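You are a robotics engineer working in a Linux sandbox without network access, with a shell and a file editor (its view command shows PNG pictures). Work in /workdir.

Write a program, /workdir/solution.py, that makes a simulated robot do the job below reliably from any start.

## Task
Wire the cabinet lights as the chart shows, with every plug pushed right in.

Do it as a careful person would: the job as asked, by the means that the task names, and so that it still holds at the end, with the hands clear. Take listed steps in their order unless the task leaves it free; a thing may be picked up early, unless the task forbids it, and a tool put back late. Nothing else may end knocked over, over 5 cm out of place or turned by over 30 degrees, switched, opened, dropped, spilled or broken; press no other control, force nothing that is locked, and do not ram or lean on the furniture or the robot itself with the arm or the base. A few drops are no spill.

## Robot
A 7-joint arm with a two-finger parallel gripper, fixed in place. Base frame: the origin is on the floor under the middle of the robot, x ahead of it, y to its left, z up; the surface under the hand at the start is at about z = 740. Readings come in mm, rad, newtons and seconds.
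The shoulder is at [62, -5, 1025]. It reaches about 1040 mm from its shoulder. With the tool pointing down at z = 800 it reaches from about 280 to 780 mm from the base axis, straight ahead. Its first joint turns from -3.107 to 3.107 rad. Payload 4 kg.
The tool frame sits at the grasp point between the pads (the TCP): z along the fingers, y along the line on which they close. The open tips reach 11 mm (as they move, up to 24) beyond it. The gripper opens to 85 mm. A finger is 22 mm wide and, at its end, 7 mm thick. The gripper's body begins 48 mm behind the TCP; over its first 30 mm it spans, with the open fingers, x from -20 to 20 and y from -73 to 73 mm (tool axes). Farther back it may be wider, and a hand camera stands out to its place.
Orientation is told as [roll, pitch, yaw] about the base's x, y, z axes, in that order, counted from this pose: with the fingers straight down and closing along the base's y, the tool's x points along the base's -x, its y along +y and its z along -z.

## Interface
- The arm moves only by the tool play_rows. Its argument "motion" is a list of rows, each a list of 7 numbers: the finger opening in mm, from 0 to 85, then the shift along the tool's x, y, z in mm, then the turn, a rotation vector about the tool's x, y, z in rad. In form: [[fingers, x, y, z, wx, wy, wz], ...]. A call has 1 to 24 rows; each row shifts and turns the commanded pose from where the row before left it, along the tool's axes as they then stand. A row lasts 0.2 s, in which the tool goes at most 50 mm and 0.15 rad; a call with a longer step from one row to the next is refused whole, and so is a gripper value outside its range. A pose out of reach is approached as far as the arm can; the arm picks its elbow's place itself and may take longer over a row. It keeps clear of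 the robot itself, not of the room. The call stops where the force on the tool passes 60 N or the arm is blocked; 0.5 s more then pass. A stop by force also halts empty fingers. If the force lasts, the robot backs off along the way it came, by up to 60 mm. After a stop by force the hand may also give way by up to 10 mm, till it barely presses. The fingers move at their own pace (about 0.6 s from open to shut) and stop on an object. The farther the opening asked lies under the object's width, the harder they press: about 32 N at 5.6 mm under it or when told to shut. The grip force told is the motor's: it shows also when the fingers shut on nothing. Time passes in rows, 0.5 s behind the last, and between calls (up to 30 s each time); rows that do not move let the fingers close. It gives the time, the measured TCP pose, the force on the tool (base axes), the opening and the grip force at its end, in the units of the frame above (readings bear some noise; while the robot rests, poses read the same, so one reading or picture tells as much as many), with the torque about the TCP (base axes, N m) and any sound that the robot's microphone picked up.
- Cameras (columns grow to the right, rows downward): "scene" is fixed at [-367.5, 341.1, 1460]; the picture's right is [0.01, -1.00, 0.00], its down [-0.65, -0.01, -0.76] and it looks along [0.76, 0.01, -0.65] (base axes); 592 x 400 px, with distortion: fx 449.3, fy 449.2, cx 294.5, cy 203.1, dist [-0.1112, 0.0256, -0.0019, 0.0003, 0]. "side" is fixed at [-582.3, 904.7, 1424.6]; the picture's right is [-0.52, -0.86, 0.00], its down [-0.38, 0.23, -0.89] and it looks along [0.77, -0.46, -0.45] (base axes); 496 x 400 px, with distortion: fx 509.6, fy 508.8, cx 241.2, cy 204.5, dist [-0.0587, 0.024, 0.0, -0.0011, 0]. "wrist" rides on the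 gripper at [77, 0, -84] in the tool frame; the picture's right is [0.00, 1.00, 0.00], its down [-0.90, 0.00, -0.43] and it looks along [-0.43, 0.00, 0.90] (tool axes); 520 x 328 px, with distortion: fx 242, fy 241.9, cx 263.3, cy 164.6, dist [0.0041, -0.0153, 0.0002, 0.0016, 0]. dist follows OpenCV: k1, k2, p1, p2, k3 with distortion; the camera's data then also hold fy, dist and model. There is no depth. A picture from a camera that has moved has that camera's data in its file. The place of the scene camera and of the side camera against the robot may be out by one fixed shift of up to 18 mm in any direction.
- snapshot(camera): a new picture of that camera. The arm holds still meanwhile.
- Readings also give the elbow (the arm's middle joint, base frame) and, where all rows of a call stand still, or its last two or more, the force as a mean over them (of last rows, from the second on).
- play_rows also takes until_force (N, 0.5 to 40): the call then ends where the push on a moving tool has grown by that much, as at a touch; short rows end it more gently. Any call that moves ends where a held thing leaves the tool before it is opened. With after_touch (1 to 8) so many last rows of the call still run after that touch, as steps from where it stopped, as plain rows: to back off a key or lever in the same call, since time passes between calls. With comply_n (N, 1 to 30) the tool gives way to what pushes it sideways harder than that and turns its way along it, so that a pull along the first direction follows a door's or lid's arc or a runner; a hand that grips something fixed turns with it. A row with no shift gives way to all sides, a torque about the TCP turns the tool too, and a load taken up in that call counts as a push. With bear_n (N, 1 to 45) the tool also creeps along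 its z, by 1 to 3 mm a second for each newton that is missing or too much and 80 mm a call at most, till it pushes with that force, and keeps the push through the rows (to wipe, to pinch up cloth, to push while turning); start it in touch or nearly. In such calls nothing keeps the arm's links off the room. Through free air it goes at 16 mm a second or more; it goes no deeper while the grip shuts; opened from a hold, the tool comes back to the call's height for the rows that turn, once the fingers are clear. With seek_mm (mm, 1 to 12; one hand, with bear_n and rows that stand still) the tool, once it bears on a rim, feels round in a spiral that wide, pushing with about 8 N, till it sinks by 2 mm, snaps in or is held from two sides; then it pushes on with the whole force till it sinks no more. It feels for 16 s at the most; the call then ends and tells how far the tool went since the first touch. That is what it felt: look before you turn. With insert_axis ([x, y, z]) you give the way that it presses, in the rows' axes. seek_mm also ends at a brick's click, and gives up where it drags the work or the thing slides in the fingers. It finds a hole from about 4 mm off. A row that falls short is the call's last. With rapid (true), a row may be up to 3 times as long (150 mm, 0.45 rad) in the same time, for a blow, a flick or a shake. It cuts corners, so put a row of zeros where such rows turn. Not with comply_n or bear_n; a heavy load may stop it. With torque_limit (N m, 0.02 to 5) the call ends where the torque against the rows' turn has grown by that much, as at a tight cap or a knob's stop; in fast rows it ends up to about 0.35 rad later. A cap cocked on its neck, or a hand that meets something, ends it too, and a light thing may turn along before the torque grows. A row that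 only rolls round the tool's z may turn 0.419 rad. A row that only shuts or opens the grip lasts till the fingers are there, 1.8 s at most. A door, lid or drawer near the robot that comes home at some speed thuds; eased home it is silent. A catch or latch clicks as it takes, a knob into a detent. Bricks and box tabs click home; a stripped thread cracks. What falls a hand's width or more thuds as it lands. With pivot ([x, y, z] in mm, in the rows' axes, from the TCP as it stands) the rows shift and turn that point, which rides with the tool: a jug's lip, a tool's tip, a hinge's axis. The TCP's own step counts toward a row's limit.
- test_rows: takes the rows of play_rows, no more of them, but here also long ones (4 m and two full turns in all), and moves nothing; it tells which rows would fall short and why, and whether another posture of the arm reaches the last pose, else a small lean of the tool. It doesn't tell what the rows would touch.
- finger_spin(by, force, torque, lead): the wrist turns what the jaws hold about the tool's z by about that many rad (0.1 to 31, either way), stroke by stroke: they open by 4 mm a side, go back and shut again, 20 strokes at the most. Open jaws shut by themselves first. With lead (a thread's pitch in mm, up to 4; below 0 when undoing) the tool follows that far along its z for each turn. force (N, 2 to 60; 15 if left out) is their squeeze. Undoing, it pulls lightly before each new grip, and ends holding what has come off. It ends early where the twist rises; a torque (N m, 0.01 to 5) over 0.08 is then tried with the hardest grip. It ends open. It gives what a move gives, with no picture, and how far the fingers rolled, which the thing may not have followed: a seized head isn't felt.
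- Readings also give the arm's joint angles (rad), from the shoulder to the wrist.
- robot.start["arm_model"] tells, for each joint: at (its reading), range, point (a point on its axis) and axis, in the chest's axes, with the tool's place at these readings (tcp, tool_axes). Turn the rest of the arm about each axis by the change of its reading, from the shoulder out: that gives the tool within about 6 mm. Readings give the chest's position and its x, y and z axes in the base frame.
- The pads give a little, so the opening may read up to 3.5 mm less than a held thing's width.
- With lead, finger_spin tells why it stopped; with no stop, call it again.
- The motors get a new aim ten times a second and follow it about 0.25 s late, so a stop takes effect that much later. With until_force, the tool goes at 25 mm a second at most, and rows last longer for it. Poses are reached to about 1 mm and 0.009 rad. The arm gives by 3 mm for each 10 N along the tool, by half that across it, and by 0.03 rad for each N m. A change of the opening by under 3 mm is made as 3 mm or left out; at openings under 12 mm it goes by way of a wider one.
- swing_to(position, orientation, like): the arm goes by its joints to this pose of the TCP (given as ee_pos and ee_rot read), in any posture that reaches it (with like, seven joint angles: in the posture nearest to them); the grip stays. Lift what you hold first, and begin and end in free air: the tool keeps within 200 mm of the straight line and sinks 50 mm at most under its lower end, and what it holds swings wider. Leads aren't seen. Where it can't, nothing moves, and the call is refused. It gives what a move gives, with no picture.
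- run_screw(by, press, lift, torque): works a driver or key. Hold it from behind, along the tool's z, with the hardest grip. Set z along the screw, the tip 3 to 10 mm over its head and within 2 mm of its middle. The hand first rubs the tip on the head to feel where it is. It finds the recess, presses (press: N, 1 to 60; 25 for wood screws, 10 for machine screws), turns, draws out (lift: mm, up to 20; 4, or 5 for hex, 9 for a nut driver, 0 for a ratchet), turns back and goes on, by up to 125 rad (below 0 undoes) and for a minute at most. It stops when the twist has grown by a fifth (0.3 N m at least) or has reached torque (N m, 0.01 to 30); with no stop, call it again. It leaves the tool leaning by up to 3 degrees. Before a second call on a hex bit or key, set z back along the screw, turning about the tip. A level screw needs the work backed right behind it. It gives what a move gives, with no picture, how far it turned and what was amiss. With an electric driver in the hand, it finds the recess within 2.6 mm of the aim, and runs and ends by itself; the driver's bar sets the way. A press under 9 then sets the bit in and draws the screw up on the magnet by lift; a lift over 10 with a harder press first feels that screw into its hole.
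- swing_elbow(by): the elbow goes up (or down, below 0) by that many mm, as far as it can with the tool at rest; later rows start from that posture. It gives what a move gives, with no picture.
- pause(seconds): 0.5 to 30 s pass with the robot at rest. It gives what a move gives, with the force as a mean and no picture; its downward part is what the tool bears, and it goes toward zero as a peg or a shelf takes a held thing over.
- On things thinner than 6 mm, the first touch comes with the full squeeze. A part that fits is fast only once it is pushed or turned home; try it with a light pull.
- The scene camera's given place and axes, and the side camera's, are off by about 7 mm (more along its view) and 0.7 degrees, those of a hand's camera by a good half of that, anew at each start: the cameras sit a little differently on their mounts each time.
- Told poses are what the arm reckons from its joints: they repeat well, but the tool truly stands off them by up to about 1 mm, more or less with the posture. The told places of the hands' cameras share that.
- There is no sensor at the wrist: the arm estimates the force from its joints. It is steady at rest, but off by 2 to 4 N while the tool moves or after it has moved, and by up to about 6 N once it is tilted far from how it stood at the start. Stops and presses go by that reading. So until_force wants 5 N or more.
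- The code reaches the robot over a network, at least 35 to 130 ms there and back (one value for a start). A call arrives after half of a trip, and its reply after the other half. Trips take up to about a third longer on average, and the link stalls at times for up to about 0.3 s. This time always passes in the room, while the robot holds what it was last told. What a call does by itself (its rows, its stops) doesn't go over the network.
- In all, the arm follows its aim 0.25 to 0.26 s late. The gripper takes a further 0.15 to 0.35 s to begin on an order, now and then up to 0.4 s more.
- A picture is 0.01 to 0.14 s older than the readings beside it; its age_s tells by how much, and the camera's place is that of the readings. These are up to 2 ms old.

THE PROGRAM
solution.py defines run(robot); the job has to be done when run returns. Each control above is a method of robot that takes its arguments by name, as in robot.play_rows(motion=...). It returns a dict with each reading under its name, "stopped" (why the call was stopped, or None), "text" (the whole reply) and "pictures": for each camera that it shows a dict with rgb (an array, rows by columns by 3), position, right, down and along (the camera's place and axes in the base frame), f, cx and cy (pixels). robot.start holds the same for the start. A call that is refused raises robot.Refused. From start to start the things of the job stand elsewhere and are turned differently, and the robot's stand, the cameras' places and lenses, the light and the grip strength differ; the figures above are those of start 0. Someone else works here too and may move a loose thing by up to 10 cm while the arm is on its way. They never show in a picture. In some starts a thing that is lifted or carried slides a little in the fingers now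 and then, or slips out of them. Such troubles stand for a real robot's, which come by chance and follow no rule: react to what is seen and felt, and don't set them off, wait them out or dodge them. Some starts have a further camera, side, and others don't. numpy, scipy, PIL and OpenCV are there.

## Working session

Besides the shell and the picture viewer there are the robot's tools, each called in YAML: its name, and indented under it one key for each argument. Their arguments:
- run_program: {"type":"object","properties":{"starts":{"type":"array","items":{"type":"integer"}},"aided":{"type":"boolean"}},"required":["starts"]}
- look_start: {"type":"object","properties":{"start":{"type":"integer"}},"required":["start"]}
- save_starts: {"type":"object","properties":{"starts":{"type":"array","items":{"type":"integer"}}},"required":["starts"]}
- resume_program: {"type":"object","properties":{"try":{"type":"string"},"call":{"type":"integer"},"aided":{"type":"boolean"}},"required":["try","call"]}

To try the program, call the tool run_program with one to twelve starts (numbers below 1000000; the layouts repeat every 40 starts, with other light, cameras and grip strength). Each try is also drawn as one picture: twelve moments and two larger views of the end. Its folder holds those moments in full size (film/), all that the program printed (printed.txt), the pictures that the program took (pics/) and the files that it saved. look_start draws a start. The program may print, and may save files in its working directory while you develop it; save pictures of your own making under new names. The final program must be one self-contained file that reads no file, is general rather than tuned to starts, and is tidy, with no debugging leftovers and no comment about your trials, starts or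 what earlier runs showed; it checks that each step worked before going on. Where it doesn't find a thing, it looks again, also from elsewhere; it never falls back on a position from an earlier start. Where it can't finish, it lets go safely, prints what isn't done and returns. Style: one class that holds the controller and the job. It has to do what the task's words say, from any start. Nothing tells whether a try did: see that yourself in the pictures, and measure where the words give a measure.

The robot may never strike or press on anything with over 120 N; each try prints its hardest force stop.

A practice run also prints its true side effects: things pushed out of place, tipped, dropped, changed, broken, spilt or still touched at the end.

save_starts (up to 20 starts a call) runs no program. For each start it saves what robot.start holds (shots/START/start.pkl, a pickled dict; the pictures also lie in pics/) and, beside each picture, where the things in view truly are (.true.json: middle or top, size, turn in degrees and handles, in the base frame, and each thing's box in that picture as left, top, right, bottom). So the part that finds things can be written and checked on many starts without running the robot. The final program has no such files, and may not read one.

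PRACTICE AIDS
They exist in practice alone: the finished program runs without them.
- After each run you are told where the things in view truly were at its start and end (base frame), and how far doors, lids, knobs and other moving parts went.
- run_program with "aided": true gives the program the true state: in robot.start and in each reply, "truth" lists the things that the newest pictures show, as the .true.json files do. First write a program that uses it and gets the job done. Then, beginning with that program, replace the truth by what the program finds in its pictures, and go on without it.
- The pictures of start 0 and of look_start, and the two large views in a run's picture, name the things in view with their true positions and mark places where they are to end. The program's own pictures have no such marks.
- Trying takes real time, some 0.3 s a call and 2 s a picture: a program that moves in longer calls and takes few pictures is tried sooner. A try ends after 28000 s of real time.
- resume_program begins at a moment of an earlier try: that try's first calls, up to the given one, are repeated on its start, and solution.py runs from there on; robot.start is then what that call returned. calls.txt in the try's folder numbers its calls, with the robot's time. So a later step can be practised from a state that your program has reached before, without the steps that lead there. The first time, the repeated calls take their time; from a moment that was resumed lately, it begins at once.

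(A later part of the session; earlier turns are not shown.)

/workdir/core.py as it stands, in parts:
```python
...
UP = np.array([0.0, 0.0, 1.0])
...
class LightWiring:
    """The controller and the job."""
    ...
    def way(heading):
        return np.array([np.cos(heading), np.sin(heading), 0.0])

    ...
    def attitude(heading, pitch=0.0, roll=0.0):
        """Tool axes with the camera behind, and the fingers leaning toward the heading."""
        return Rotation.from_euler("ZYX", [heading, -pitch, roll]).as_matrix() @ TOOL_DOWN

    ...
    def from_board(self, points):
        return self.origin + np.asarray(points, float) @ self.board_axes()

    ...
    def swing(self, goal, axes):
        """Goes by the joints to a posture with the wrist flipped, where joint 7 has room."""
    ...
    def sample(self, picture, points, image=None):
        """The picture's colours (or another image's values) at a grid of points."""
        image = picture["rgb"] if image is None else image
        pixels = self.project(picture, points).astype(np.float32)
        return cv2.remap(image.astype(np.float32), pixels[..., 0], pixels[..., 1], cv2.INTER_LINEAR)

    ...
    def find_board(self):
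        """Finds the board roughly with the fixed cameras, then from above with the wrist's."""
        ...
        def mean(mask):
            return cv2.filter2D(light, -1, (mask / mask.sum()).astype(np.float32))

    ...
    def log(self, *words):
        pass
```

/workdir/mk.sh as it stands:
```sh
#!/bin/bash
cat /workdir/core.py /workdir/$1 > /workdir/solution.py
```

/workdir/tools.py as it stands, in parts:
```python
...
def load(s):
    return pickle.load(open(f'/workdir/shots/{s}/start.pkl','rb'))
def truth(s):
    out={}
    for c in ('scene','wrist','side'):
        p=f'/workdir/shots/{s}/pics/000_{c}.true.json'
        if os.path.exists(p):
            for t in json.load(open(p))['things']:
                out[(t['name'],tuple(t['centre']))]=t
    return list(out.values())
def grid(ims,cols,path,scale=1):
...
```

run_program:
  starts: [1,2,3,6,8,10,13,15,17,18,25,35]
  aided: true

```text
start 1: the program ran to its end; ended at 49 s after 26 calls; force stops 0; side effects: none; picture: runs/009_start1/film.png
truly, at the start (base frame, mm): black light lead middle [90.0, 699.0, 743.0]; black light plug middle [198.0, 742.0, 747.0], turned -79.0 degrees; black light plug middle [206.0, 698.0, 747.0], turned -79.0 degrees; grey light lead middle [449.0, 154.0, 742.0]; grey light plug middle [521.0, 245.0, 747.0], turned -49.0 degrees; grey light plug middle [550.0, 212.0, 747.0], turned -49.0 degrees; white light lead middle [-8.0, 790.0, 743.0]; white light plug middle [96.0, 843.0, 747.0], turned -74.0 degrees; white light plug middle [108.0, 801.0, 747.0], turned -74.0 degrees; white light lead middle [590.0, 260.0, 743.0]; white light plug middle [624.0, 370.0, 747.0], turned -60.0 degrees; white light plug middle [646.0, 332.0, 747.0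], turned -60.0 degrees; white light lead middle [589.0, 151.0, 743.0]; white light plug middle [672.0, 234.0, 747.0], turned -56.0 degrees; white light plug middle [696.0, 197.0, 747.0], turned -56.0 degrees
truly, at the end (base frame, mm): black light lead middle [90.0, 699.0, 743.0]; black light plug middle [198.0, 742.0, 747.0], turned -79.0 degrees; black light plug middle [206.0, 698.0, 747.0], turned -79.0 degrees; grey light lead middle [449.0, 154.0, 742.0]; grey light plug middle [521.0, 245.0, 747.0], turned -49.0 degrees; grey light plug middle [550.0, 212.0, 747.0], turned -49.0 degrees; white light lead middle [-8.0, 790.0, 743.0]; white light plug middle [96.0, 843.0, 747.0], turned -74.0 degrees; white light plug middle [108.0, 801.0, 747.0], turned -74.0 degrees; white light lead middle [590.0, 260.0, 743.0]; white light plug middle [624.0, 370.0, 747.0], turned -60.0 degrees; white light plug middle [646.0, 332.0, 747.0], turned -60.0 degrees; white light lead middle [589.0, 151.0, 743.0]; white light plug middle [672.0, 234.0, 747.0], turned -56.0 degrees; white light plug middle [696.0, 197.0, 747.0], turned -56.0 degrees; downlight box middle [1025.0, 445.0, 795.0], turned -53.0 degrees

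start 2: the program ran to its end; ended at 48 s after 26 calls; force stops 0; side effects: none; picture: runs/009_start2/film.png
truly, at the start (base frame, mm): black light lead middle [226.0, 607.0, 743.0]; black light plug middle [325.0, 672.0, 747.0], turned -75.0 degrees; black light plug middle [336.0, 629.0, 747.0], turned -75.0 degrees; grey light lead middle [573.0, 11.0, 744.0]; grey light plug middle [564.0, 129.0, 747.0], turned -6.0 degrees; grey light plug middle [608.0, 120.0, 747.0], turned -7.0 degrees; white light lead middle [106.0, 508.0, 743.0]; white light plug middle [111.0, 624.0, 747.0], turned -14.0 degrees; white light plug middle [154.0, 614.0, 747.0], turned -14.0 degrees; white light lead middle [632.0, -31.0, 744.0]; white light plug middle [680.0, 73.0, 747.0], turned -32.0 degrees; white light plug middle [716.0, 51.0, 747.0], turned -35.0 degrees; white light lead middle [731.0, 145.0, 743.0]; white light plug middle [815.0, 224.0, 747.0], turned -58.0 degrees; white light plug middle [839.0, 187.0, 747.0], turned -58.0 degrees
truly, at the end (base frame, mm): black light lead middle [226.0, 607.0, 743.0]; black light plug middle [325.0, 672.0, 747.0], turned -75.0 degrees; black light plug middle [336.0, 629.0, 747.0], turned -75.0 degrees; grey light lead middle [573.0, 11.0, 744.0]; grey light plug middle [564.0, 129.0, 747.0], turned -6.0 degrees; grey light plug middle [608.0, 120.0, 747.0], turned -7.0 degrees; white light lead middle [106.0, 508.0, 743.0]; white light plug middle [111.0, 624.0, 747.0], turned -14.0 degrees; white light plug middle [154.0, 614.0, 747.0], turned -14.0 degrees; white light lead middle [632.0, -31.0, 744.0]; white light plug middle [680.0, 73.0, 747.0], turned -32.0 degrees; white light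 plug middle [716.0, 51.0, 747.0], turned -35.0 degrees; white light lead middle [731.0, 145.0, 743.0]; white light plug middle [815.0, 224.0, 747.0], turned -58.0 degrees; white light plug middle [839.0, 187.0, 747.0], turned -58.0 degrees; downlight box middle [1096.0, 304.0, 795.0], turned -53.0 degrees
short [-79. -83.  93.] [1.691, 1.318, 2.009, 0.962, -1.609, 2.049, -3.054]

start 3: the program ran to its end; ended at 48 s after 26 calls; force stops 0; side effects: none; picture: runs/009_start3/film.png
truly, at the start (base frame, mm): black light lead middle [190.0, 349.0, 742.0]; black light plug middle [256.0, 446.0, 747.0], turned -45.0 degrees; black light plug middle [287.0, 414.0, 747.0], turned -45.0 degrees; grey light lead middle [608.0, 115.0, 743.0]; grey light plug middle [688.0, 200.0, 747.0], turned -54.0 degrees; grey light plug middle [714.0, 164.0, 747.0], turned -54.0 degrees; white light lead middle [218.0, 601.0, 743.0]; white light plug middle [243.0, 715.0, 747.0], turned -23.0 degrees; white light plug middle [283.0, 697.0, 747.0], turned -23.0 degrees; white light lead middle [740.0, 130.0, 743.0]; white light plug middle [846.0, 182.0, 747.0], turned -82.0 degrees; white light plug middle [852.0, 139.0, 747.0], turned -82.0 degrees; white light lead middle [694.0, -149.0, 743.0]; white light plug middle [700.0, -33.0, 747.0], turned -14.0 degrees; white light plug middle [743.0, -43.0, 747.0], turned -14.0 degrees
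truly, at the end (base frame, mm): black light lead middle [190.0, 349.0, 742.0]; black light plug middle [256.0, 446.0, 747.0], turned -45.0 degrees; black light plug middle [287.0, 414.0, 747.0], turned -45.0 degrees; grey light lead middle [608.0, 115.0, 743.0]; grey light plug middle [688.0, 200.0, 747.0], turned -54.0 degrees; grey light plug middle [714.0, 164.0, 747.0], turned -54.0 degrees; white light lead middle [218.0, 601.0, 743.0]; white light plug middle [243.0, 715.0, 747.0], turned -23.0 degrees; white light plug middle [283.0, 697.0, 747.0], turned -23.0 degrees; white light lead middle [740.0, 130.0, 743.0]; white light plug middle [846.0, 182.0, 747.0], turned -82.0 degrees; white light plug middle [852.0, 139.0, 747.0], turned -82.0 degrees; white light lead middle [694.0, -149.0, 743.0]; white light plug middle [700.0, -33.0, 747.0], turned -14.0 degrees; white light plug middle [743.0, -43.0, 747.0], turned -14.0 degrees

start 6: the program ran to its end; ended at 48 s after 25 calls; force stops 0; side effects: none; picture: runs/009_start6/film.png
truly, at the start (base frame, mm): black light lead middle [241.0, 556.0, 743.0]; black light plug middle [318.0, 633.0, 747.0], turned -41.0 degrees; black light plug middle [351.0, 604.0, 747.0], turned -41.0 degrees; grey light lead middle [576.0, 178.0, 744.0]; grey light plug middle [651.0, 269.0, 747.0], turned -54.0 degrees; grey light plug middle [676.0, 233.0, 747.0], turned -54.0 degrees; white light lead middle [184.0, 597.0, 743.0]; white light plug middle [220.0, 708.0, 747.0], turned -29.0 degrees; white light plug middle [259.0, 687.0, 747.0], turned -29.0 degrees; white light lead middle [603.0, 127.0, 743.0]; white light plug middle [707.0, 180.0, 747.0], turned -74.0 degrees;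 white light plug middle [719.0, 137.0, 747.0], turned -74.0 degrees; white light lead middle [622.0, -135.0, 743.0]; white light plug middle [637.0, -19.0, 747.0], turned -18.0 degrees; white light plug middle [678.0, -33.0, 747.0], turned -18.0 degrees
truly, at the end (base frame, mm): black light lead middle [241.0, 556.0, 743.0]; black light plug middle [318.0, 633.0, 747.0], turned -41.0 degrees; black light plug middle [351.0, 604.0, 747.0], turned -41.0 degrees; grey light lead middle [576.0, 178.0, 744.0]; grey light plug middle [651.0, 269.0, 747.0], turned -54.0 degrees; grey light plug middle [676.0, 233.0, 747.0], turned -54.0 degrees; white light lead middle [184.0, 597.0, 743.0]; white light plug middle [220.0, 708.0, 747.0], turned -29.0 degrees; white light plug middle [259.0, 687.0, 747.0], turned -29.0 degrees; white light lead middle [603.0, 127.0, 743.0]; white light plug middle [707.0, 180.0, 747.0], turned -74.0 degrees; white light plug middle [719.0, 137.0, 747.0], turned -74.0 degrees; white light lead middle [622.0, -135.0, 743.0]; white light plug middle [637.0, -19.0, 747.0], turned -18.0 degrees; white light plug middle [678.0, -33.0, 747.0], turned -18.0 degrees
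short [ 128. -213.  -20.] [1.801, 0.311, 0.948, 1.965, -0.319, 0.756, -3.068]
short [ -38. -279.  100.] [1.799, 0.309, 0.946, 1.967, -0.319, 0.754, -3.067]

start 8: the program ran to its end; ended at 48 s after 26 calls; force stops 0; side effects: none; picture: runs/009_start8/film.png
truly, at the start (base frame, mm): black light lead middle [126.0, 523.0, 743.0]; black light plug middle [199.0, 610.0, 747.0], turned -48.0 degrees; black light plug middle [225.0, 585.0, 747.0], turned -49.0 degrees; grey light lead middle [643.0, 254.0, 744.0]; grey light plug middle [690.0, 364.0, 747.0], turned -49.0 degrees; grey light plug middle [719.0, 331.0, 747.0], turned -49.0 degrees; white light lead middle [114.0, 566.0, 743.0]; white light plug middle [124.0, 673.0, 747.0], turned -27.0 degrees; white light plug middle [173.0, 675.0, 747.0], turned -18.0 degrees; white light lead middle [710.0, 236.0, 743.0]; white light plug middle [799.0, 312.0, 747.0], turned -61.0 degrees; white light plug middle [820.0, 273.0, 747.0], turned -61.0 degrees; white light lead middle [728.0, 96.0, 743.0]; white light plug middle [794.0, 192.0, 747.0], turned -46.0 degrees; white light plug middle [825.0, 160.0, 747.0], turned -46.0 degrees
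truly, at the end (base frame, mm): black light lead middle [126.0, 523.0, 743.0]; black light plug middle [199.0, 610.0, 747.0], turned -48.0 degrees; black light plug middle [225.0, 585.0, 747.0], turned -49.0 degrees; grey light lead middle [643.0, 254.0, 744.0]; grey light plug middle [690.0, 364.0, 747.0], turned -49.0 degrees; grey light plug middle [719.0, 331.0, 747.0], turned -49.0 degrees; white light lead middle [114.0, 566.0, 743.0]; white light plug middle [124.0, 673.0, 747.0], turned -27.0 degrees; white light plug middle [173.0, 675.0, 747.0], turned -18.0 degrees; white light lead middle [710.0, 236.0, 743.0]; white light plug middle [799.0, 312.0, 747.0], turned -61.0 degrees; white light plug middle [820.0, 273.0, 747.0], turned -61.0 degrees; white light lead middle [728.0, 96.0, 743.0]; white light plug middle [794.0, 192.0, 747.0], turned -46.0 degrees; white light plug middle [825.0, 160.0, 747.0], turned -46.0 degrees; downlight box middle [1096.0, 375.0, 795.0], turned -53.0 degrees
short [ 20. -32.  -4.] [1.698, 1.232, 1.854, 0.874, -1.48, 1.932, -3.067]
short [ 32.  -8. 107.] [1.719, 1.248, 1.847, 0.909, -1.477, 1.913, -3.056]

start 10: the program ran to its end; ended at 55 s after 26 calls; force stops 0; side effects: none; picture: runs/009_start10/film.png
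truly, at the start (base frame, mm): black light lead middle [385.0, 577.0, 743.0]; black light plug middle [482.0, 641.0, 747.0], turned -67.0 degrees; black light plug middle [499.0, 601.0, 747.0], turned -67.0 degrees; grey light lead middle [666.0, 152.0, 743.0]; grey light plug middle [762.0, 217.0, 747.0], turned -67.0 degrees; grey light plug middle [779.0, 177.0, 747.0], turned -67.0 degrees; white light lead middle [93.0, 617.0, 743.0]; white light plug middle [201.0, 661.0, 747.0], turned -78.0 degrees; white light plug middle [209.0, 618.0, 747.0], turned -78.0 degrees; white light lead middle [810.0, 109.0, 743.0]; white light plug middle [907.0, 173.0, 747.0], turned -68.0 degrees; white light plug middle [924.0, 132.0, 747.0], turned -68.0 degrees; white light lead middle [814.0, -48.0, 743.0]; white light plug middle [851.0, 62.0, 747.0], turned -29.0 degrees; white light plug middle [889.0, 41.0, 747.0], turned -29.0 degrees; wiring chart middle [772.0, 488.0, 873.0], turned -27.0 degrees
truly, at the end (base frame, mm): black light lead middle [385.0, 577.0, 743.0]; black light plug middle [482.0, 641.0, 747.0], turned -67.0 degrees; black light plug middle [499.0, 601.0, 747.0], turned -67.0 degrees; grey light lead middle [666.0, 152.0, 743.0]; grey light plug middle [762.0, 217.0, 747.0], turned -67.0 degrees; grey light plug middle [779.0, 177.0, 747.0], turned -67.0 degrees; white light lead middle [93.0, 617.0, 743.0]; white light plug middle [201.0, 661.0, 747.0], turned -78.0 degrees; white light plug middle [209.0, 618.0, 747.0], turned -78.0 degrees; white light lead middle [810.0, 109.0, 743.0]; white light plug middle [907.0, 173.0, 747.0], turned -68.0 degrees; white light plug middle [924.0, 132.0, 747.0], turned -68.0 degrees; white light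 lead middle [814.0, -48.0, 743.0]; white light plug middle [851.0, 62.0, 747.0], turned -29.0 degrees; white light plug middle [889.0, 41.0, 747.0], turned -29.0 degrees; downlight box middle [1167.0, 304.0, 795.0], turned -53.0 degrees

start 13: the program ran to its end; ended at 58 s after 33 calls; force stops 0; side effects: none; picture: runs/009_start13/film.png
truly, at the start (base frame, mm): black light lead middle [363.0, 233.0, 743.0]; black light plug middle [480.0, 233.0, 747.0], turned -101.0 degrees; black light plug middle [471.0, 190.0, 747.0], turned -101.0 degrees; grey light lead middle [513.0, -343.0, 742.0]; grey light plug middle [630.0, -346.0, 747.0], turned -106.0 degrees; grey light plug middle [617.0, -388.0, 747.0], turned -106.0 degrees; white light lead middle [458.0, 288.0, 743.0]; white light plug middle [565.0, 331.0, 747.0], turned -79.0 degrees; white light plug middle [574.0, 288.0, 747.0], turned -79.0 degrees; white light lead middle [408.0, -389.0, 743.0]; white light plug middle [520.0, -419.0, 747.0], turned -116.0 degrees; white light plug middle [501.0, -459.0, 747.0], turned -116.0 degrees; white light lead middle [289.0, -531.0, 743.0]; white light plug middle [403.0, -553.0, 747.0], turned -112.0 degrees; white light plug middle [387.0, -594.0, 747.0], turned -112.0 degrees; wiring chart middle [727.0, -84.0, 873.0], turned -75.0 degrees
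truly, at the end (base frame, mm): black light lead middle [363.0, 233.0, 743.0]; black light plug middle [480.0, 233.0, 747.0], turned -101.0 degrees; grey light lead middle [513.0, -343.0, 742.0]; grey light plug middle [630.0, -346.0, 747.0], turned -106.0 degrees; grey light plug middle [617.0, -388.0, 747.0], turned -106.0 degrees; white light lead middle [458.0, 288.0, 743.0]; white light plug middle [565.0, 331.0, 747.0], turned -79.0 degrees; white light plug middle [574.0, 288.0, 747.0], turned -79.0 degrees; white light lead middle [408.0, -389.0, 743.0]; white light plug middle [520.0, -419.0, 747.0], turned -116.0 degrees; white light plug middle [501.0, -459.0, 747.0], turned -116.0 degrees; white light lead middle [289.0, -531.0, 743.0]; white light plug middle [403.0, -553.0, 747.0], turned -112.0 degrees; white light plug middle [387.0, -594.0, 747.0], turned -112.0 degrees

start 15: the program ran to its end; ended at 51 s after 26 calls; force stops 0; side effects: none; picture: runs/009_start15/film.png
truly, at the start (base frame, mm): black light lead middle [191.0, 570.0, 743.0]; black light plug middle [250.0, 624.0, 747.0], turned -14.0 degrees; black light plug middle [293.0, 612.0, 747.0], turned -14.0 degrees; grey light lead middle [535.0, 202.0, 743.0]; grey light plug middle [579.0, 311.0, 747.0], turned -37.0 degrees; grey light plug middle [614.0, 285.0, 747.0], turned -37.0 degrees; white light lead middle [-39.0, 591.0, 743.0]; white light plug middle [42.0, 675.0, 747.0], turned -55.0 degrees; white light plug middle [67.0, 639.0, 747.0], turned -55.0 degrees; white light lead middle [638.0, 115.0, 744.0]; white light plug middle [703.0, 213.0, 747.0], turned -44.0 degrees; white light plug middle [733.0, 181.0, 747.0], turned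 -45.0 degrees; white light lead middle [711.0, 129.0, 743.0]; white light plug middle [805.0, 197.0, 747.0], turned -65.0 degrees; white light plug middle [824.0, 157.0, 747.0], turned -65.0 degrees
truly, at the end (base frame, mm): black light lead middle [191.0, 570.0, 743.0]; black light plug middle [250.0, 624.0, 747.0], turned -14.0 degrees; black light plug middle [293.0, 612.0, 747.0], turned -14.0 degrees; grey light lead middle [535.0, 202.0, 743.0]; grey light plug middle [579.0, 311.0, 747.0], turned -37.0 degrees; grey light plug middle [614.0, 285.0, 747.0], turned -37.0 degrees; white light lead middle [-39.0, 591.0, 743.0]; white light plug middle [42.0, 675.0, 747.0], turned -55.0 degrees; white light plug middle [67.0, 639.0, 747.0], turned -55.0 degrees; white light lead middle [638.0, 115.0, 744.0]; white light plug middle [703.0, 213.0, 747.0], turned -44.0 degrees; white light plug middle [733.0, 181.0, 747.0], turned -45.0 degrees; white light lead middle [711.0, 129.0, 743.0]; white light plug middle [805.0, 197.0, 747.0], turned -65.0 degrees; white light plug middle [824.0, 157.0, 747.0], turned -65.0 degrees; downlight box middle [990.0, 339.0, 795.0], turned -53.0 degrees

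start 17: the program ran to its end; ended at 51 s after 26 calls; force stops 0; side effects: none; picture: runs/009_start17/film.png
truly, at the start (base frame, mm): black light lead middle [139.0, 461.0, 743.0]; black light plug middle [176.0, 571.0, 747.0], turned -29.0 degrees; black light plug middle [214.0, 550.0, 747.0], turned -29.0 degrees; grey light lead middle [633.0, 196.0, 743.0]; grey light plug middle [701.0, 290.0, 747.0], turned -47.0 degrees; grey light plug middle [731.0, 258.0, 747.0], turned -47.0 degrees; white light lead middle [30.0, 511.0, 742.0]; white light plug middle [85.0, 613.0, 747.0], turned -39.0 degrees; white light plug middle [119.0, 585.0, 747.0], turned -39.0 degrees; white light lead middle [741.0, 147.0, 744.0]; white light plug middle [810.0, 241.0, 747.0], turned -48.0 degrees; white light plug middle [839.0, 208.0, 747.0], turned -45.0 degrees; white light lead middle [729.0, 113.0, 744.0]; white light plug middle [842.0, 143.0, 747.0], turned -86.0 degrees; white light plug middle [844.0, 95.0, 747.0], turned -82.0 degrees
truly, at the end (base frame, mm): black light lead middle [139.0, 461.0, 743.0]; black light plug middle [176.0, 571.0, 747.0], turned -29.0 degrees; black light plug middle [214.0, 550.0, 747.0], turned -29.0 degrees; grey light lead middle [633.0, 196.0, 743.0]; grey light plug middle [701.0, 290.0, 747.0], turned -47.0 degrees; grey light plug middle [731.0, 258.0, 747.0], turned -47.0 degrees; white light lead middle [30.0, 511.0, 742.0]; white light plug middle [85.0, 613.0, 747.0], turned -39.0 degrees; white light plug middle [119.0, 585.0, 747.0], turned -39.0 degrees; white light lead middle [741.0, 147.0, 744.0]; white light plug middle [810.0, 241.0, 747.0], turned -48.0 degrees; white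 light plug middle [839.0, 208.0, 747.0], turned -45.0 degrees; white light lead middle [729.0, 113.0, 744.0]; white light plug middle [842.0, 143.0, 747.0], turned -86.0 degrees; white light plug middle [844.0, 95.0, 747.0], turned -82.0 degrees; downlight box middle [1061.0, 339.0, 795.0], turned -53.0 degrees

start 18: the program ran to its end; ended at 54 s after 25 calls; force stops 0; side effects: none; picture: runs/009_start18/film.png
truly, at the start (base frame, mm): black light lead middle [336.0, 276.0, 743.0]; black light plug middle [450.0, 299.0, 747.0], turned -89.0 degrees; black light plug middle [451.0, 255.0, 747.0], turned -89.0 degrees; grey light lead middle [302.0, -300.0, 743.0]; grey light plug middle [403.0, -242.0, 747.0], turned -68.0 degrees; grey light plug middle [418.0, -283.0, 747.0], turned -71.0 degrees; white light lead middle [429.0, 452.0, 743.0]; white light plug middle [539.0, 416.0, 747.0], turned -119.0 degrees; white light plug middle [518.0, 377.0, 747.0], turned -119.0 degrees; white light lead middle [283.0, -411.0, 742.0]; white light plug middle [383.0, -386.0, 747.0], turned -95.0 degrees; white light plug middle [408.0, -434.0, 747.0], turned -102.0 degrees; white light lead middle [357.0, -462.0, 743.0]; white light plug middle [475.0, -454.0, 747.0], turned -105.0 degrees; white light plug middle [464.0, -497.0, 747.0], turned -105.0 degrees; wiring chart middle [706.0, -158.0, 873.0], turned -79.0 degrees
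truly, at the end (base frame, mm): black light lead middle [336.0, 276.0, 743.0]; black light plug middle [450.0, 299.0, 747.0], turned -89.0 degrees; black light plug middle [451.0, 255.0, 747.0], turned -89.0 degrees; grey light lead middle [302.0, -300.0, 743.0]; grey light plug middle [403.0, -242.0, 747.0], turned -68.0 degrees; grey light plug middle [418.0, -283.0, 747.0], turned -71.0 degrees; white light lead middle [429.0, 452.0, 743.0]; white light plug middle [539.0, 416.0, 747.0], turned -119.0 degrees; white light plug middle [518.0, 377.0, 747.0], turned -119.0 degrees; white light lead middle [283.0, -411.0, 742.0]; white light plug middle [383.0, -386.0, 747.0], turned -95.0 degrees; white light plug middle [408.0, -434.0, 747.0], turned -102.0 degrees; white light lead middle [357.0, -462.0, 743.0]; white light plug middle [475.0, -454.0, 747.0], turned -105.0 degrees; white light plug middle [464.0, -497.0, 747.0], turned -105.0 degrees; wiring chart middle [706.0, -158.0, 873.0], turned -79.0 degrees

start 25: the program ran to its end; ended at 47 s after 26 calls; force stops 0; side effects: none; picture: runs/009_start25/film.png
truly, at the start (base frame, mm): black light lead middle [220.0, 704.0, 743.0]; black light plug middle [328.0, 749.0, 747.0], turned -74.0 degrees; black light plug middle [335.0, 707.0, 747.0], turned -79.0 degrees; grey light lead middle [698.0, 183.0, 743.0]; grey light plug middle [729.0, 295.0, 747.0], turned -26.0 degrees; grey light plug middle [768.0, 276.0, 747.0], turned -26.0 degrees; white light lead middle [157.0, 730.0, 743.0]; white light plug middle [228.0, 824.0, 747.0], turned -47.0 degrees; white light plug middle [247.0, 796.0, 747.0], turned -44.0 degrees; white light lead middle [703.0, 85.0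, 743.0]; white light plug middle [746.0, 193.0, 747.0], turned -32.0 degrees; white light plug middle [783.0, 170.0, 747.0], turned -32.0 degrees; white light lead middle [803.0, 155.0, 743.0]; white light plug middle [873.0, 250.0, 747.0], turned -72.0 degrees; white light plug middle [886.0, 208.0, 747.0], turned -72.0 degrees
truly, at the end (base frame, mm): black light lead middle [220.0, 704.0, 743.0]; black light plug middle [328.0, 749.0, 747.0], turned -74.0 degrees; black light plug middle [335.0, 707.0, 747.0], turned -79.0 degrees; grey light lead middle [698.0, 183.0, 743.0]; grey light plug middle [729.0, 295.0, 747.0], turned -26.0 degrees; grey light plug middle [768.0, 276.0, 747.0], turned -26.0 degrees; white light lead middle [157.0, 730.0, 743.0]; white light plug middle [228.0, 824.0, 747.0], turned -47.0 degrees; white light plug middle [247.0, 796.0, 747.0], turned -44.0 degrees; white light lead middle [703.0, 85.0, 743.0]; white light plug middle [746.0, 193.0, 747.0], turned -32.0 degrees; white light plug middle [783.0, 170.0, 747.0], turned -32.0 degrees; white light lead middle [803.0, 155.0, 743.0]; white light plug middle [873.0, 250.0, 747.0], turned -72.0 degrees; white light plug middle [886.0, 208.0, 747.0], turned -72.0 degrees; downlight box middle [1096.0, 375.0, 795.0], turned -53.0 degrees

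start 35: the program ran to its end; ended at 46 s after 26 calls; force stops 0; side effects: none; picture: runs/009_start35/film.png
truly, at the start (base frame, mm): black light lead middle [243.0, 656.0, 743.0]; black light plug middle [356.0, 693.0, 747.0], turned -81.0 degrees; black light plug middle [357.0, 649.0, 747.0], turned -78.0 degrees; grey light lead middle [597.0, 114.0, 743.0]; grey light plug middle [661.0, 212.0, 747.0], turned -44.0 degrees; grey light plug middle [692.0, 181.0, 747.0], turned -44.0 degrees; white light lead middle [187.0, 671.0, 744.0]; white light plug middle [244.0, 773.0, 747.0], turned -39.0 degrees; white light plug middle [276.0, 745.0, 747.0], turned -42.0 degrees; white light lead middle [839.0, 158.0, 743.0]; white light plug middle [907.0, 253.0, 747.0], turned -46.0 degrees; white light plug middle [937.0, 221.0, 747.0], turned -46.0 degrees; white light lead middle [899.0, 86.0, 743.0]; white light plug middle [963.0, 184.0, 747.0], turned -44.0 degrees; white light plug middle [995.0, 153.0, 747.0], turned -44.0 degrees
truly, at the end (base frame, mm): black light lead middle [243.0, 656.0, 743.0]; black light plug middle [356.0, 693.0, 747.0], turned -81.0 degrees; black light plug middle [357.0, 649.0, 747.0], turned -78.0 degrees; grey light lead middle [597.0, 114.0, 743.0]; grey light plug middle [661.0, 212.0, 747.0], turned -44.0 degrees; grey light plug middle [692.0, 181.0, 747.0], turned -44.0 degrees; white light lead middle [187.0, 671.0, 744.0]; white light plug middle [244.0, 773.0, 747.0], turned -39.0 degrees; white light plug middle [276.0, 745.0, 747.0], turned -42.0 degrees; white light lead middle [839.0, 158.0, 743.0]; white light plug middle [907.0, 253.0, 747.0], turned -46.0 degrees; white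 light plug middle [937.0, 221.0, 747.0], turned -46.0 degrees; white light lead middle [899.0, 86.0, 743.0]; white light plug middle [963.0, 184.0, 747.0], turned -44.0 degrees; white light plug middle [995.0, 153.0, 747.0], turned -44.0 degrees; downlight box middle [1167.0, 375.0, 795.0], turned -53.0 degrees
short [  9. -16.  -2.] [1.552, 1.211, 1.801, 0.717, -1.503, 1.901, -3.058]
short [-44. -61.  97.] [1.557, 1.206, 1.731, 0.714, -1.44, 1.85, -3.067]
```

```bash
cd /workdir
cat > t_swing.py <<'E'

def run(robot):
    J=LightWiring(robot)
    import pickle
    print(J.reply['joint angles'])
    p=np.array([330,400,1090.]);R=J.attitude(np.pi/4)
    for k in range(3):
        print(J.swing(p,R),J.reply['joint angles'],J.reply['time_s'],J.reply['text'].split('\n')[-1][:150])
        p=p-[0,30,40]
E
./mk.sh t_swing.py
```

```text
(no output)
```

run_program:
  starts: [6]

```text
start 6: the program ran to its end; ended at 16 s after 3 calls; force stops 0; side effects: none; picture: runs/010_start6/film.png
truly, at the start (base frame, mm): black light lead middle [241.0, 556.0, 743.0]; black light plug middle [318.0, 633.0, 747.0], turned -41.0 degrees; black light plug middle [351.0, 604.0, 747.0], turned -41.0 degrees; grey light lead middle [576.0, 178.0, 744.0]; grey light plug middle [651.0, 269.0, 747.0], turned -54.0 degrees; grey light plug middle [676.0, 233.0, 747.0], turned -54.0 degrees; white light lead middle [184.0, 597.0, 743.0]; white light plug middle [220.0, 708.0, 747.0], turned -29.0 degrees; white light plug middle [259.0, 687.0, 747.0], turned -29.0 degrees; white light lead middle [603.0, 127.0, 743.0]; white light plug middle [707.0, 180.0, 747.0], turned -74.0 degrees; white light plug middle [719.0, 137.0, 747.0], turned -74.0 degrees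; white light lead middle [622.0, -135.0, 743.0]; white light plug middle [637.0, -19.0, 747.0], turned -18.0 degrees; white light plug middle [678.0, -33.0, 747.0], turned -18.0 degrees
truly, at the end (base frame, mm): black light lead middle [241.0, 556.0, 743.0]; black light plug middle [318.0, 633.0, 747.0], turned -41.0 degrees; black light plug middle [351.0, 604.0, 747.0], turned -41.0 degrees; grey light lead middle [576.0, 178.0, 744.0]; grey light plug middle [651.0, 269.0, 747.0], turned -54.0 degrees; grey light plug middle [676.0, 233.0, 747.0], turned -54.0 degrees; white light lead middle [184.0, 597.0, 743.0]; white light plug middle [220.0, 708.0, 747.0], turned -29.0 degrees; white light plug middle [259.0, 687.0, 747.0], turned -29.0 degrees; white light lead middle [603.0, 127.0, 743.0]; white light plug middle [707.0, 180.0, 747.0], turned -74.0 degrees; white light plug middle [719.0, 137.0, 747.0], turned -74.0 degrees; white light lead middle [622.0, -135.0, 743.0]; white light plug middle [637.0, -19.0, 747.0], turned -18.0 degrees; white light plug middle [678.0, -33.0, 747.0], turned -18.0 degrees; wiring chart middle [662.0, 522.0, 873.0], turned -60.0 degrees
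[-0.469, 0.483, -1.073, 1.417, 0.421, 1.485, 2.553]
True [0.487, 0.555, -0.923, 1.173, -2.709, -1.606, -0.527] 13.2 chest axes: [[1.0, 0.0, 0.0], [0.0, 1.0, 0.0], [0.0, 0.0, 1.0]]
True [0.375, 0.515, -0.941, 1.377, -2.73, -1.452, -0.513] 14.5 chest axes: [[1.0, 0.0, 0.0], [0.0, 1.0, 0.0], [0.0, 0.0, 1.0]]
True [0.347, 0.449, -0.822, 1.555, -2.805, -1.285, -0.429] 15.8 chest axes: [[1.0, 0.0, 0.0], [0.0, 1.0, 0.0], [0.0, 0.0, 1.0]]
```

```bash
cd /workdir; cat > t_swing.py <<'E'

def run(robot):
    J=LightWiring(robot)
    old=J.swing
    def sw(p,R):
        r=old(p,R);print(r,p.round(),J.reply['joint angles'],J.reply['time_s']);return r
    J.swing=sw
    print(J.reply['joint angles'])
    J.find_board();print(J.reply['joint angles'])
    for k in range(2):
        J.swing(J.from_board([205,-10,1050-30*k]),J.attitude(J.heading))
E
./mk.sh t_swing.py
```

```text
(no output)
```

run_program:
  starts: [6,8]

```text
start 6: the program ran to its end; ended at 24 s after 5 calls; force stops 0; side effects: none; picture: runs/011_start6/film.png
truly, at the start (base frame, mm): black light lead middle [241.0, 556.0, 743.0]; black light plug middle [318.0, 633.0, 747.0], turned -41.0 degrees; black light plug middle [351.0, 604.0, 747.0], turned -41.0 degrees; grey light lead middle [576.0, 178.0, 744.0]; grey light plug middle [651.0, 269.0, 747.0], turned -54.0 degrees; grey light plug middle [676.0, 233.0, 747.0], turned -54.0 degrees; white light lead middle [184.0, 597.0, 743.0]; white light plug middle [220.0, 708.0, 747.0], turned -29.0 degrees; white light plug middle [259.0, 687.0, 747.0], turned -29.0 degrees; white light lead middle [603.0, 127.0, 743.0]; white light plug middle [707.0, 180.0, 747.0], turned -74.0 degrees; white light plug middle [719.0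, 137.0, 747.0], turned -74.0 degrees; white light lead middle [622.0, -135.0, 743.0]; white light plug middle [637.0, -19.0, 747.0], turned -18.0 degrees; white light plug middle [678.0, -33.0, 747.0], turned -18.0 degrees
truly, at the end (base frame, mm): black light lead middle [241.0, 556.0, 743.0]; black light plug middle [318.0, 633.0, 747.0], turned -41.0 degrees; black light plug middle [351.0, 604.0, 747.0], turned -41.0 degrees; grey light lead middle [576.0, 178.0, 744.0]; grey light plug middle [651.0, 269.0, 747.0], turned -54.0 degrees; grey light plug middle [676.0, 233.0, 747.0], turned -54.0 degrees; white light lead middle [184.0, 597.0, 743.0]; white light plug middle [220.0, 708.0, 747.0], turned -29.0 degrees; white light plug middle [259.0, 687.0, 747.0], turned -29.0 degrees; white light lead middle [603.0, 127.0, 743.0]; white light plug middle [707.0, 180.0, 747.0], turned -74.0 degrees; white light plug middle [719.0, 137.0, 747.0], turned -74.0 degrees; white light lead middle [622.0, -135.0, 743.0]; white light plug middle [637.0, -19.0, 747.0], turned -18.0 degrees; white light plug middle [678.0, -33.0, 747.0], turned -18.0 degrees; wiring chart middle [662.0, 522.0, 873.0], turned -60.0 degrees
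[-0.469, 0.483, -1.073, 1.417, 0.421, 1.485, 2.553]
True [ 334.  266. 1090.] [0.072, 0.274, -0.925, 1.513, -2.92, -1.464, -0.215] 19.6
[0.169, 0.454, -0.89, 1.613, -2.773, -1.255, -0.342]
True [ 345.  313. 1050.] [0.443, 0.33, -0.543, 1.497, -2.967, -1.363, -0.223] 23.2
True [ 345.  313. 1020.] [0.443, 0.353, -0.543, 1.569, -2.951, -1.274, -0.239] 24.2

start 8: the program ran to its end; ended at 21 s after 5 calls; force stops 0; side effects: none; picture: runs/011_start8/film.png
truly, at the start (base frame, mm): black light lead middle [126.0, 523.0, 743.0]; black light plug middle [199.0, 610.0, 747.0], turned -48.0 degrees; black light plug middle [225.0, 585.0, 747.0], turned -49.0 degrees; grey light lead middle [643.0, 254.0, 744.0]; grey light plug middle [690.0, 364.0, 747.0], turned -49.0 degrees; grey light plug middle [719.0, 331.0, 747.0], turned -49.0 degrees; white light lead middle [114.0, 566.0, 743.0]; white light plug middle [124.0, 673.0, 747.0], turned -27.0 degrees; white light plug middle [173.0, 675.0, 747.0], turned -18.0 degrees; white light lead middle [710.0, 236.0, 743.0]; white light plug middle [799.0, 312.0, 747.0], turned -61.0 degrees; white light plug middle [820.0, 273.0, 747.0], turned -61.0 degrees; white light lead middle [728.0, 96.0, 743.0]; white light plug middle [794.0, 192.0, 747.0], turned -46.0 degrees; white light plug middle [825.0, 160.0, 747.0], turned -46.0 degrees
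truly, at the end (base frame, mm): black light lead middle [126.0, 523.0, 743.0]; black light plug middle [199.0, 610.0, 747.0], turned -48.0 degrees; black light plug middle [225.0, 585.0, 747.0], turned -49.0 degrees; grey light lead middle [643.0, 254.0, 744.0]; grey light plug middle [690.0, 364.0, 747.0], turned -49.0 degrees; grey light plug middle [719.0, 331.0, 747.0], turned -49.0 degrees; white light lead middle [114.0, 566.0, 743.0]; white light plug middle [124.0, 673.0, 747.0], turned -27.0 degrees; white light plug middle [173.0, 675.0, 747.0], turned -18.0 degrees; white light lead middle [710.0, 236.0, 743.0]; white light plug middle [799.0, 312.0, 747.0], turned -61.0 degrees; white light plug middle [820.0, 273.0, 747.0], turned -61.0 degrees; white light lead middle [728.0, 96.0, 743.0]; white light plug middle [794.0, 192.0, 747.0], turned -46.0 degrees; white light plug middle [825.0, 160.0, 747.0], turned -46.0 degrees; wiring chart middle [592.0, 611.0, 873.0], turned -40.0 degrees
[1.196, 0.291, 0.035, 1.396, -0.01, 1.456, 1.979]
True [ 398.  386. 1090.] [0.436, 0.621, -0.88, 1.045, -2.679, -1.656, -0.38] 16.1
[0.464, 0.752, -0.834, 1.119, -2.609, -1.478, -0.417]
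True [ 412.  384. 1050.] [0.564, 0.567, -0.501, 1.14, -2.88, -1.496, -0.227] 19.9
True [ 412.  384. 1020.] [0.553, 0.581, -0.503, 1.216, -2.869, -1.408, -0.243] 20.9
```

```bash
cd /workdir; for s in 6 8 1; do awk '{printf "%s%s ", $2, substr($4,1,2)}' runs/009_start$s/calls.txt; echo; done; python3 -c "
from tools import *
import glob
for s in (6,8,2,35,1,10): print(s,[p['elbow'] for p in pickle.load(open(f'runs/009_start{s}/survey.pkl','rb'))['pics']])
ims=[np.array(Image.open(f).convert('RGB')) for f in sorted(glob.glob('runs/009_start6/film/*'))]
grid(ims[:12],4,'tmp/a.png',1500/4/ims[0].shape[1])"
```

```text
19.6sw 20.9pl 21.0sn 24.9pl 24.9sn 26.7pl 26.8sn 28.8pl 28.9sn 31.2pl 33.3pl 33.4sn 35.3pl 35.4sn 37.9pl 40.8pl 40.8sn 41.6pl 41.7sn 44.5pl 44.5sn 46.1pl 46.2sn 48.2pl 48.2sn 
16.2sw 17.4pl 17.4sn 20.5pl 20.6sn 22.4pl 22.5sn 24.4pl 24.5sn 26.8pl 26.9sn 29.4pl 29.4sn 31.2pl 31.3sn 33.1pl 37.4pl 37.5sn 38.2pl 38.3sn 43.0pl 43.1sn 45.6pl 45.7sn 48.0pl 48.1sn 
16.4sw 17.6pl 17.7sn 20.7pl 20.8sn 22.6pl 22.8sn 24.8pl 24.9sn 28.1pl 28.2sn 30.8pl 30.9sn 32.9pl 33.0sn 34.8pl 38.7pl 38.8sn 41.2pl 41.3sn 45.3pl 45.4sn 47.0pl 47.1sn 48.7pl 48.8sn 
6 [[37.0, 131.9, 1424.1], [38.2, 131.0, 1423.9], [327.0, 143.9, 1315.9], [380.1, 206.0, 1205.0], [400.0, 77.1, 1259.9]]
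8 [[23.0, 397.0, 1158.9], [14.0, 399.1, 1152.1], [389.0, 194.0, 1200.9], [375.8, 256.3, 1131.8], [432.8, 161.0, 1135.7]]
2 [[5.0, 384.0, 1188.1], [25.0, 407.9, 1125.1], [406.1, 158.1, 1205.0], [324.1, 263.1, 1221.0], [411.0, 196.0, 1149.0]]
35 [[81.1, 395.9, 1167.1], [77.9, 394.8, 1169.1], [398.8, 180.9, 1196.0], [394.1, 235.9, 1122.9], [436.2, 164.9, 1119.1]]
1 [[185.9, 353.1, 1216.1], [200.9, 375.0, 1153.0], [433.0, 13.9, 1219.1], [438.9, -63.9, 1196.1], [464.1, 12.9, 1143.1]]
10 [[73.1, 377.0, 1211.9], [172.0, 388.0, 1144.1], [414.0, 133.1, 1210.1], [414.1, 196.0, 1142.0], [450.0, 110.0, 1137.0]]
```

View /workdir/tmp/a.png

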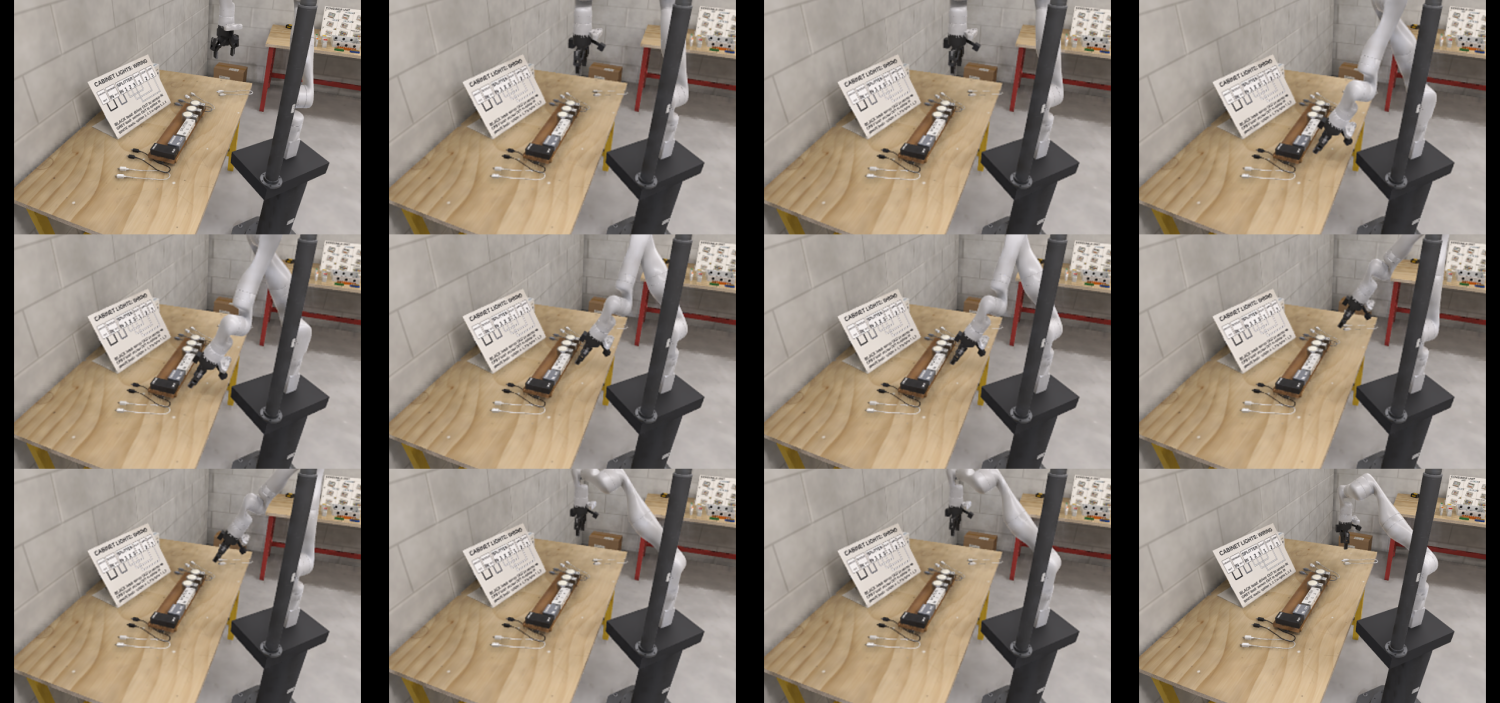

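```bash
cd /workdir
cat > dev.py <<'E'
from tools import *
import glob, importlib, core
from core import *
class Fake:
    start=load(0)
def job(D):
    J=LightWiring(Fake); J.origin,J.heading,J.mount_error=D['origin'],D['heading'],D['mount']; return J
SURV={int(f.split('start')[1].split('/')[0]):f for f in sorted(glob.glob('/workdir/runs/00[89]*/survey.pkl'))}
def surv(s): return pickle.load(open(SURV[s],'rb'))
E
python3 -c "
from dev import *
ims=[]
for s,k,j in ((13,3,3),(17,4,9),(3,1,0),(25,3,3),(18,4,9),(15,1,0)):
    D=surv(s);J=job(D);p=D['pics'][k]
    t=[t for t in truth(s) if 'plug' in t['name']][j]
    u=J.way(np.radians(t['yaw']+90));v=np.cross(u,UP)
    g=np.array(t['centre'])+np.arange(-50,50,1/3)[None,:,None]*v+np.arange(40,-50,-1/3)[:,None,None]*u
    rgb=J.sample(p,g);L=np.log(rgb.mean(2)+8);c=np.log((rgb[...,0]+8)/(rgb[...,2]+8))
    print(s,np.median(rgb,(0,1)),np.median(c),rgb[115:130,145:155].mean((0,1)))
    ims.append(np.vstack([rgb,np.dstack([128+(L-np.median(L))*150]*3),np.dstack([(np.median(c)-c)*400+50]*3)]).clip(0,255).astype(np.uint8))
grid(ims,6,'tmp/a.png')"
```

```text
13 [139.21191 118.75     93.60156] 0.38930923 [108.97747  110.333466 114.7486  ]
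17 [142.09326  126.291504 102.507324] 0.30735993 [181.83093 181.06416 184.60947]
3 [135.0586  114.375    91.46094] 0.35384747 [48.98043  46.913822 49.43092 ]
25 [162.7666  130.84375  96.3125 ] 0.49921453 [124.63897 117.46638 115.51911]
18 [196.28125 170.59375 138.05273] 0.3331036 [242.74956 234.8526  234.01794]
15 [150.53906 124.85889  99.25488] 0.37488958 [56.33888  52.533276 53.72189 ]
```

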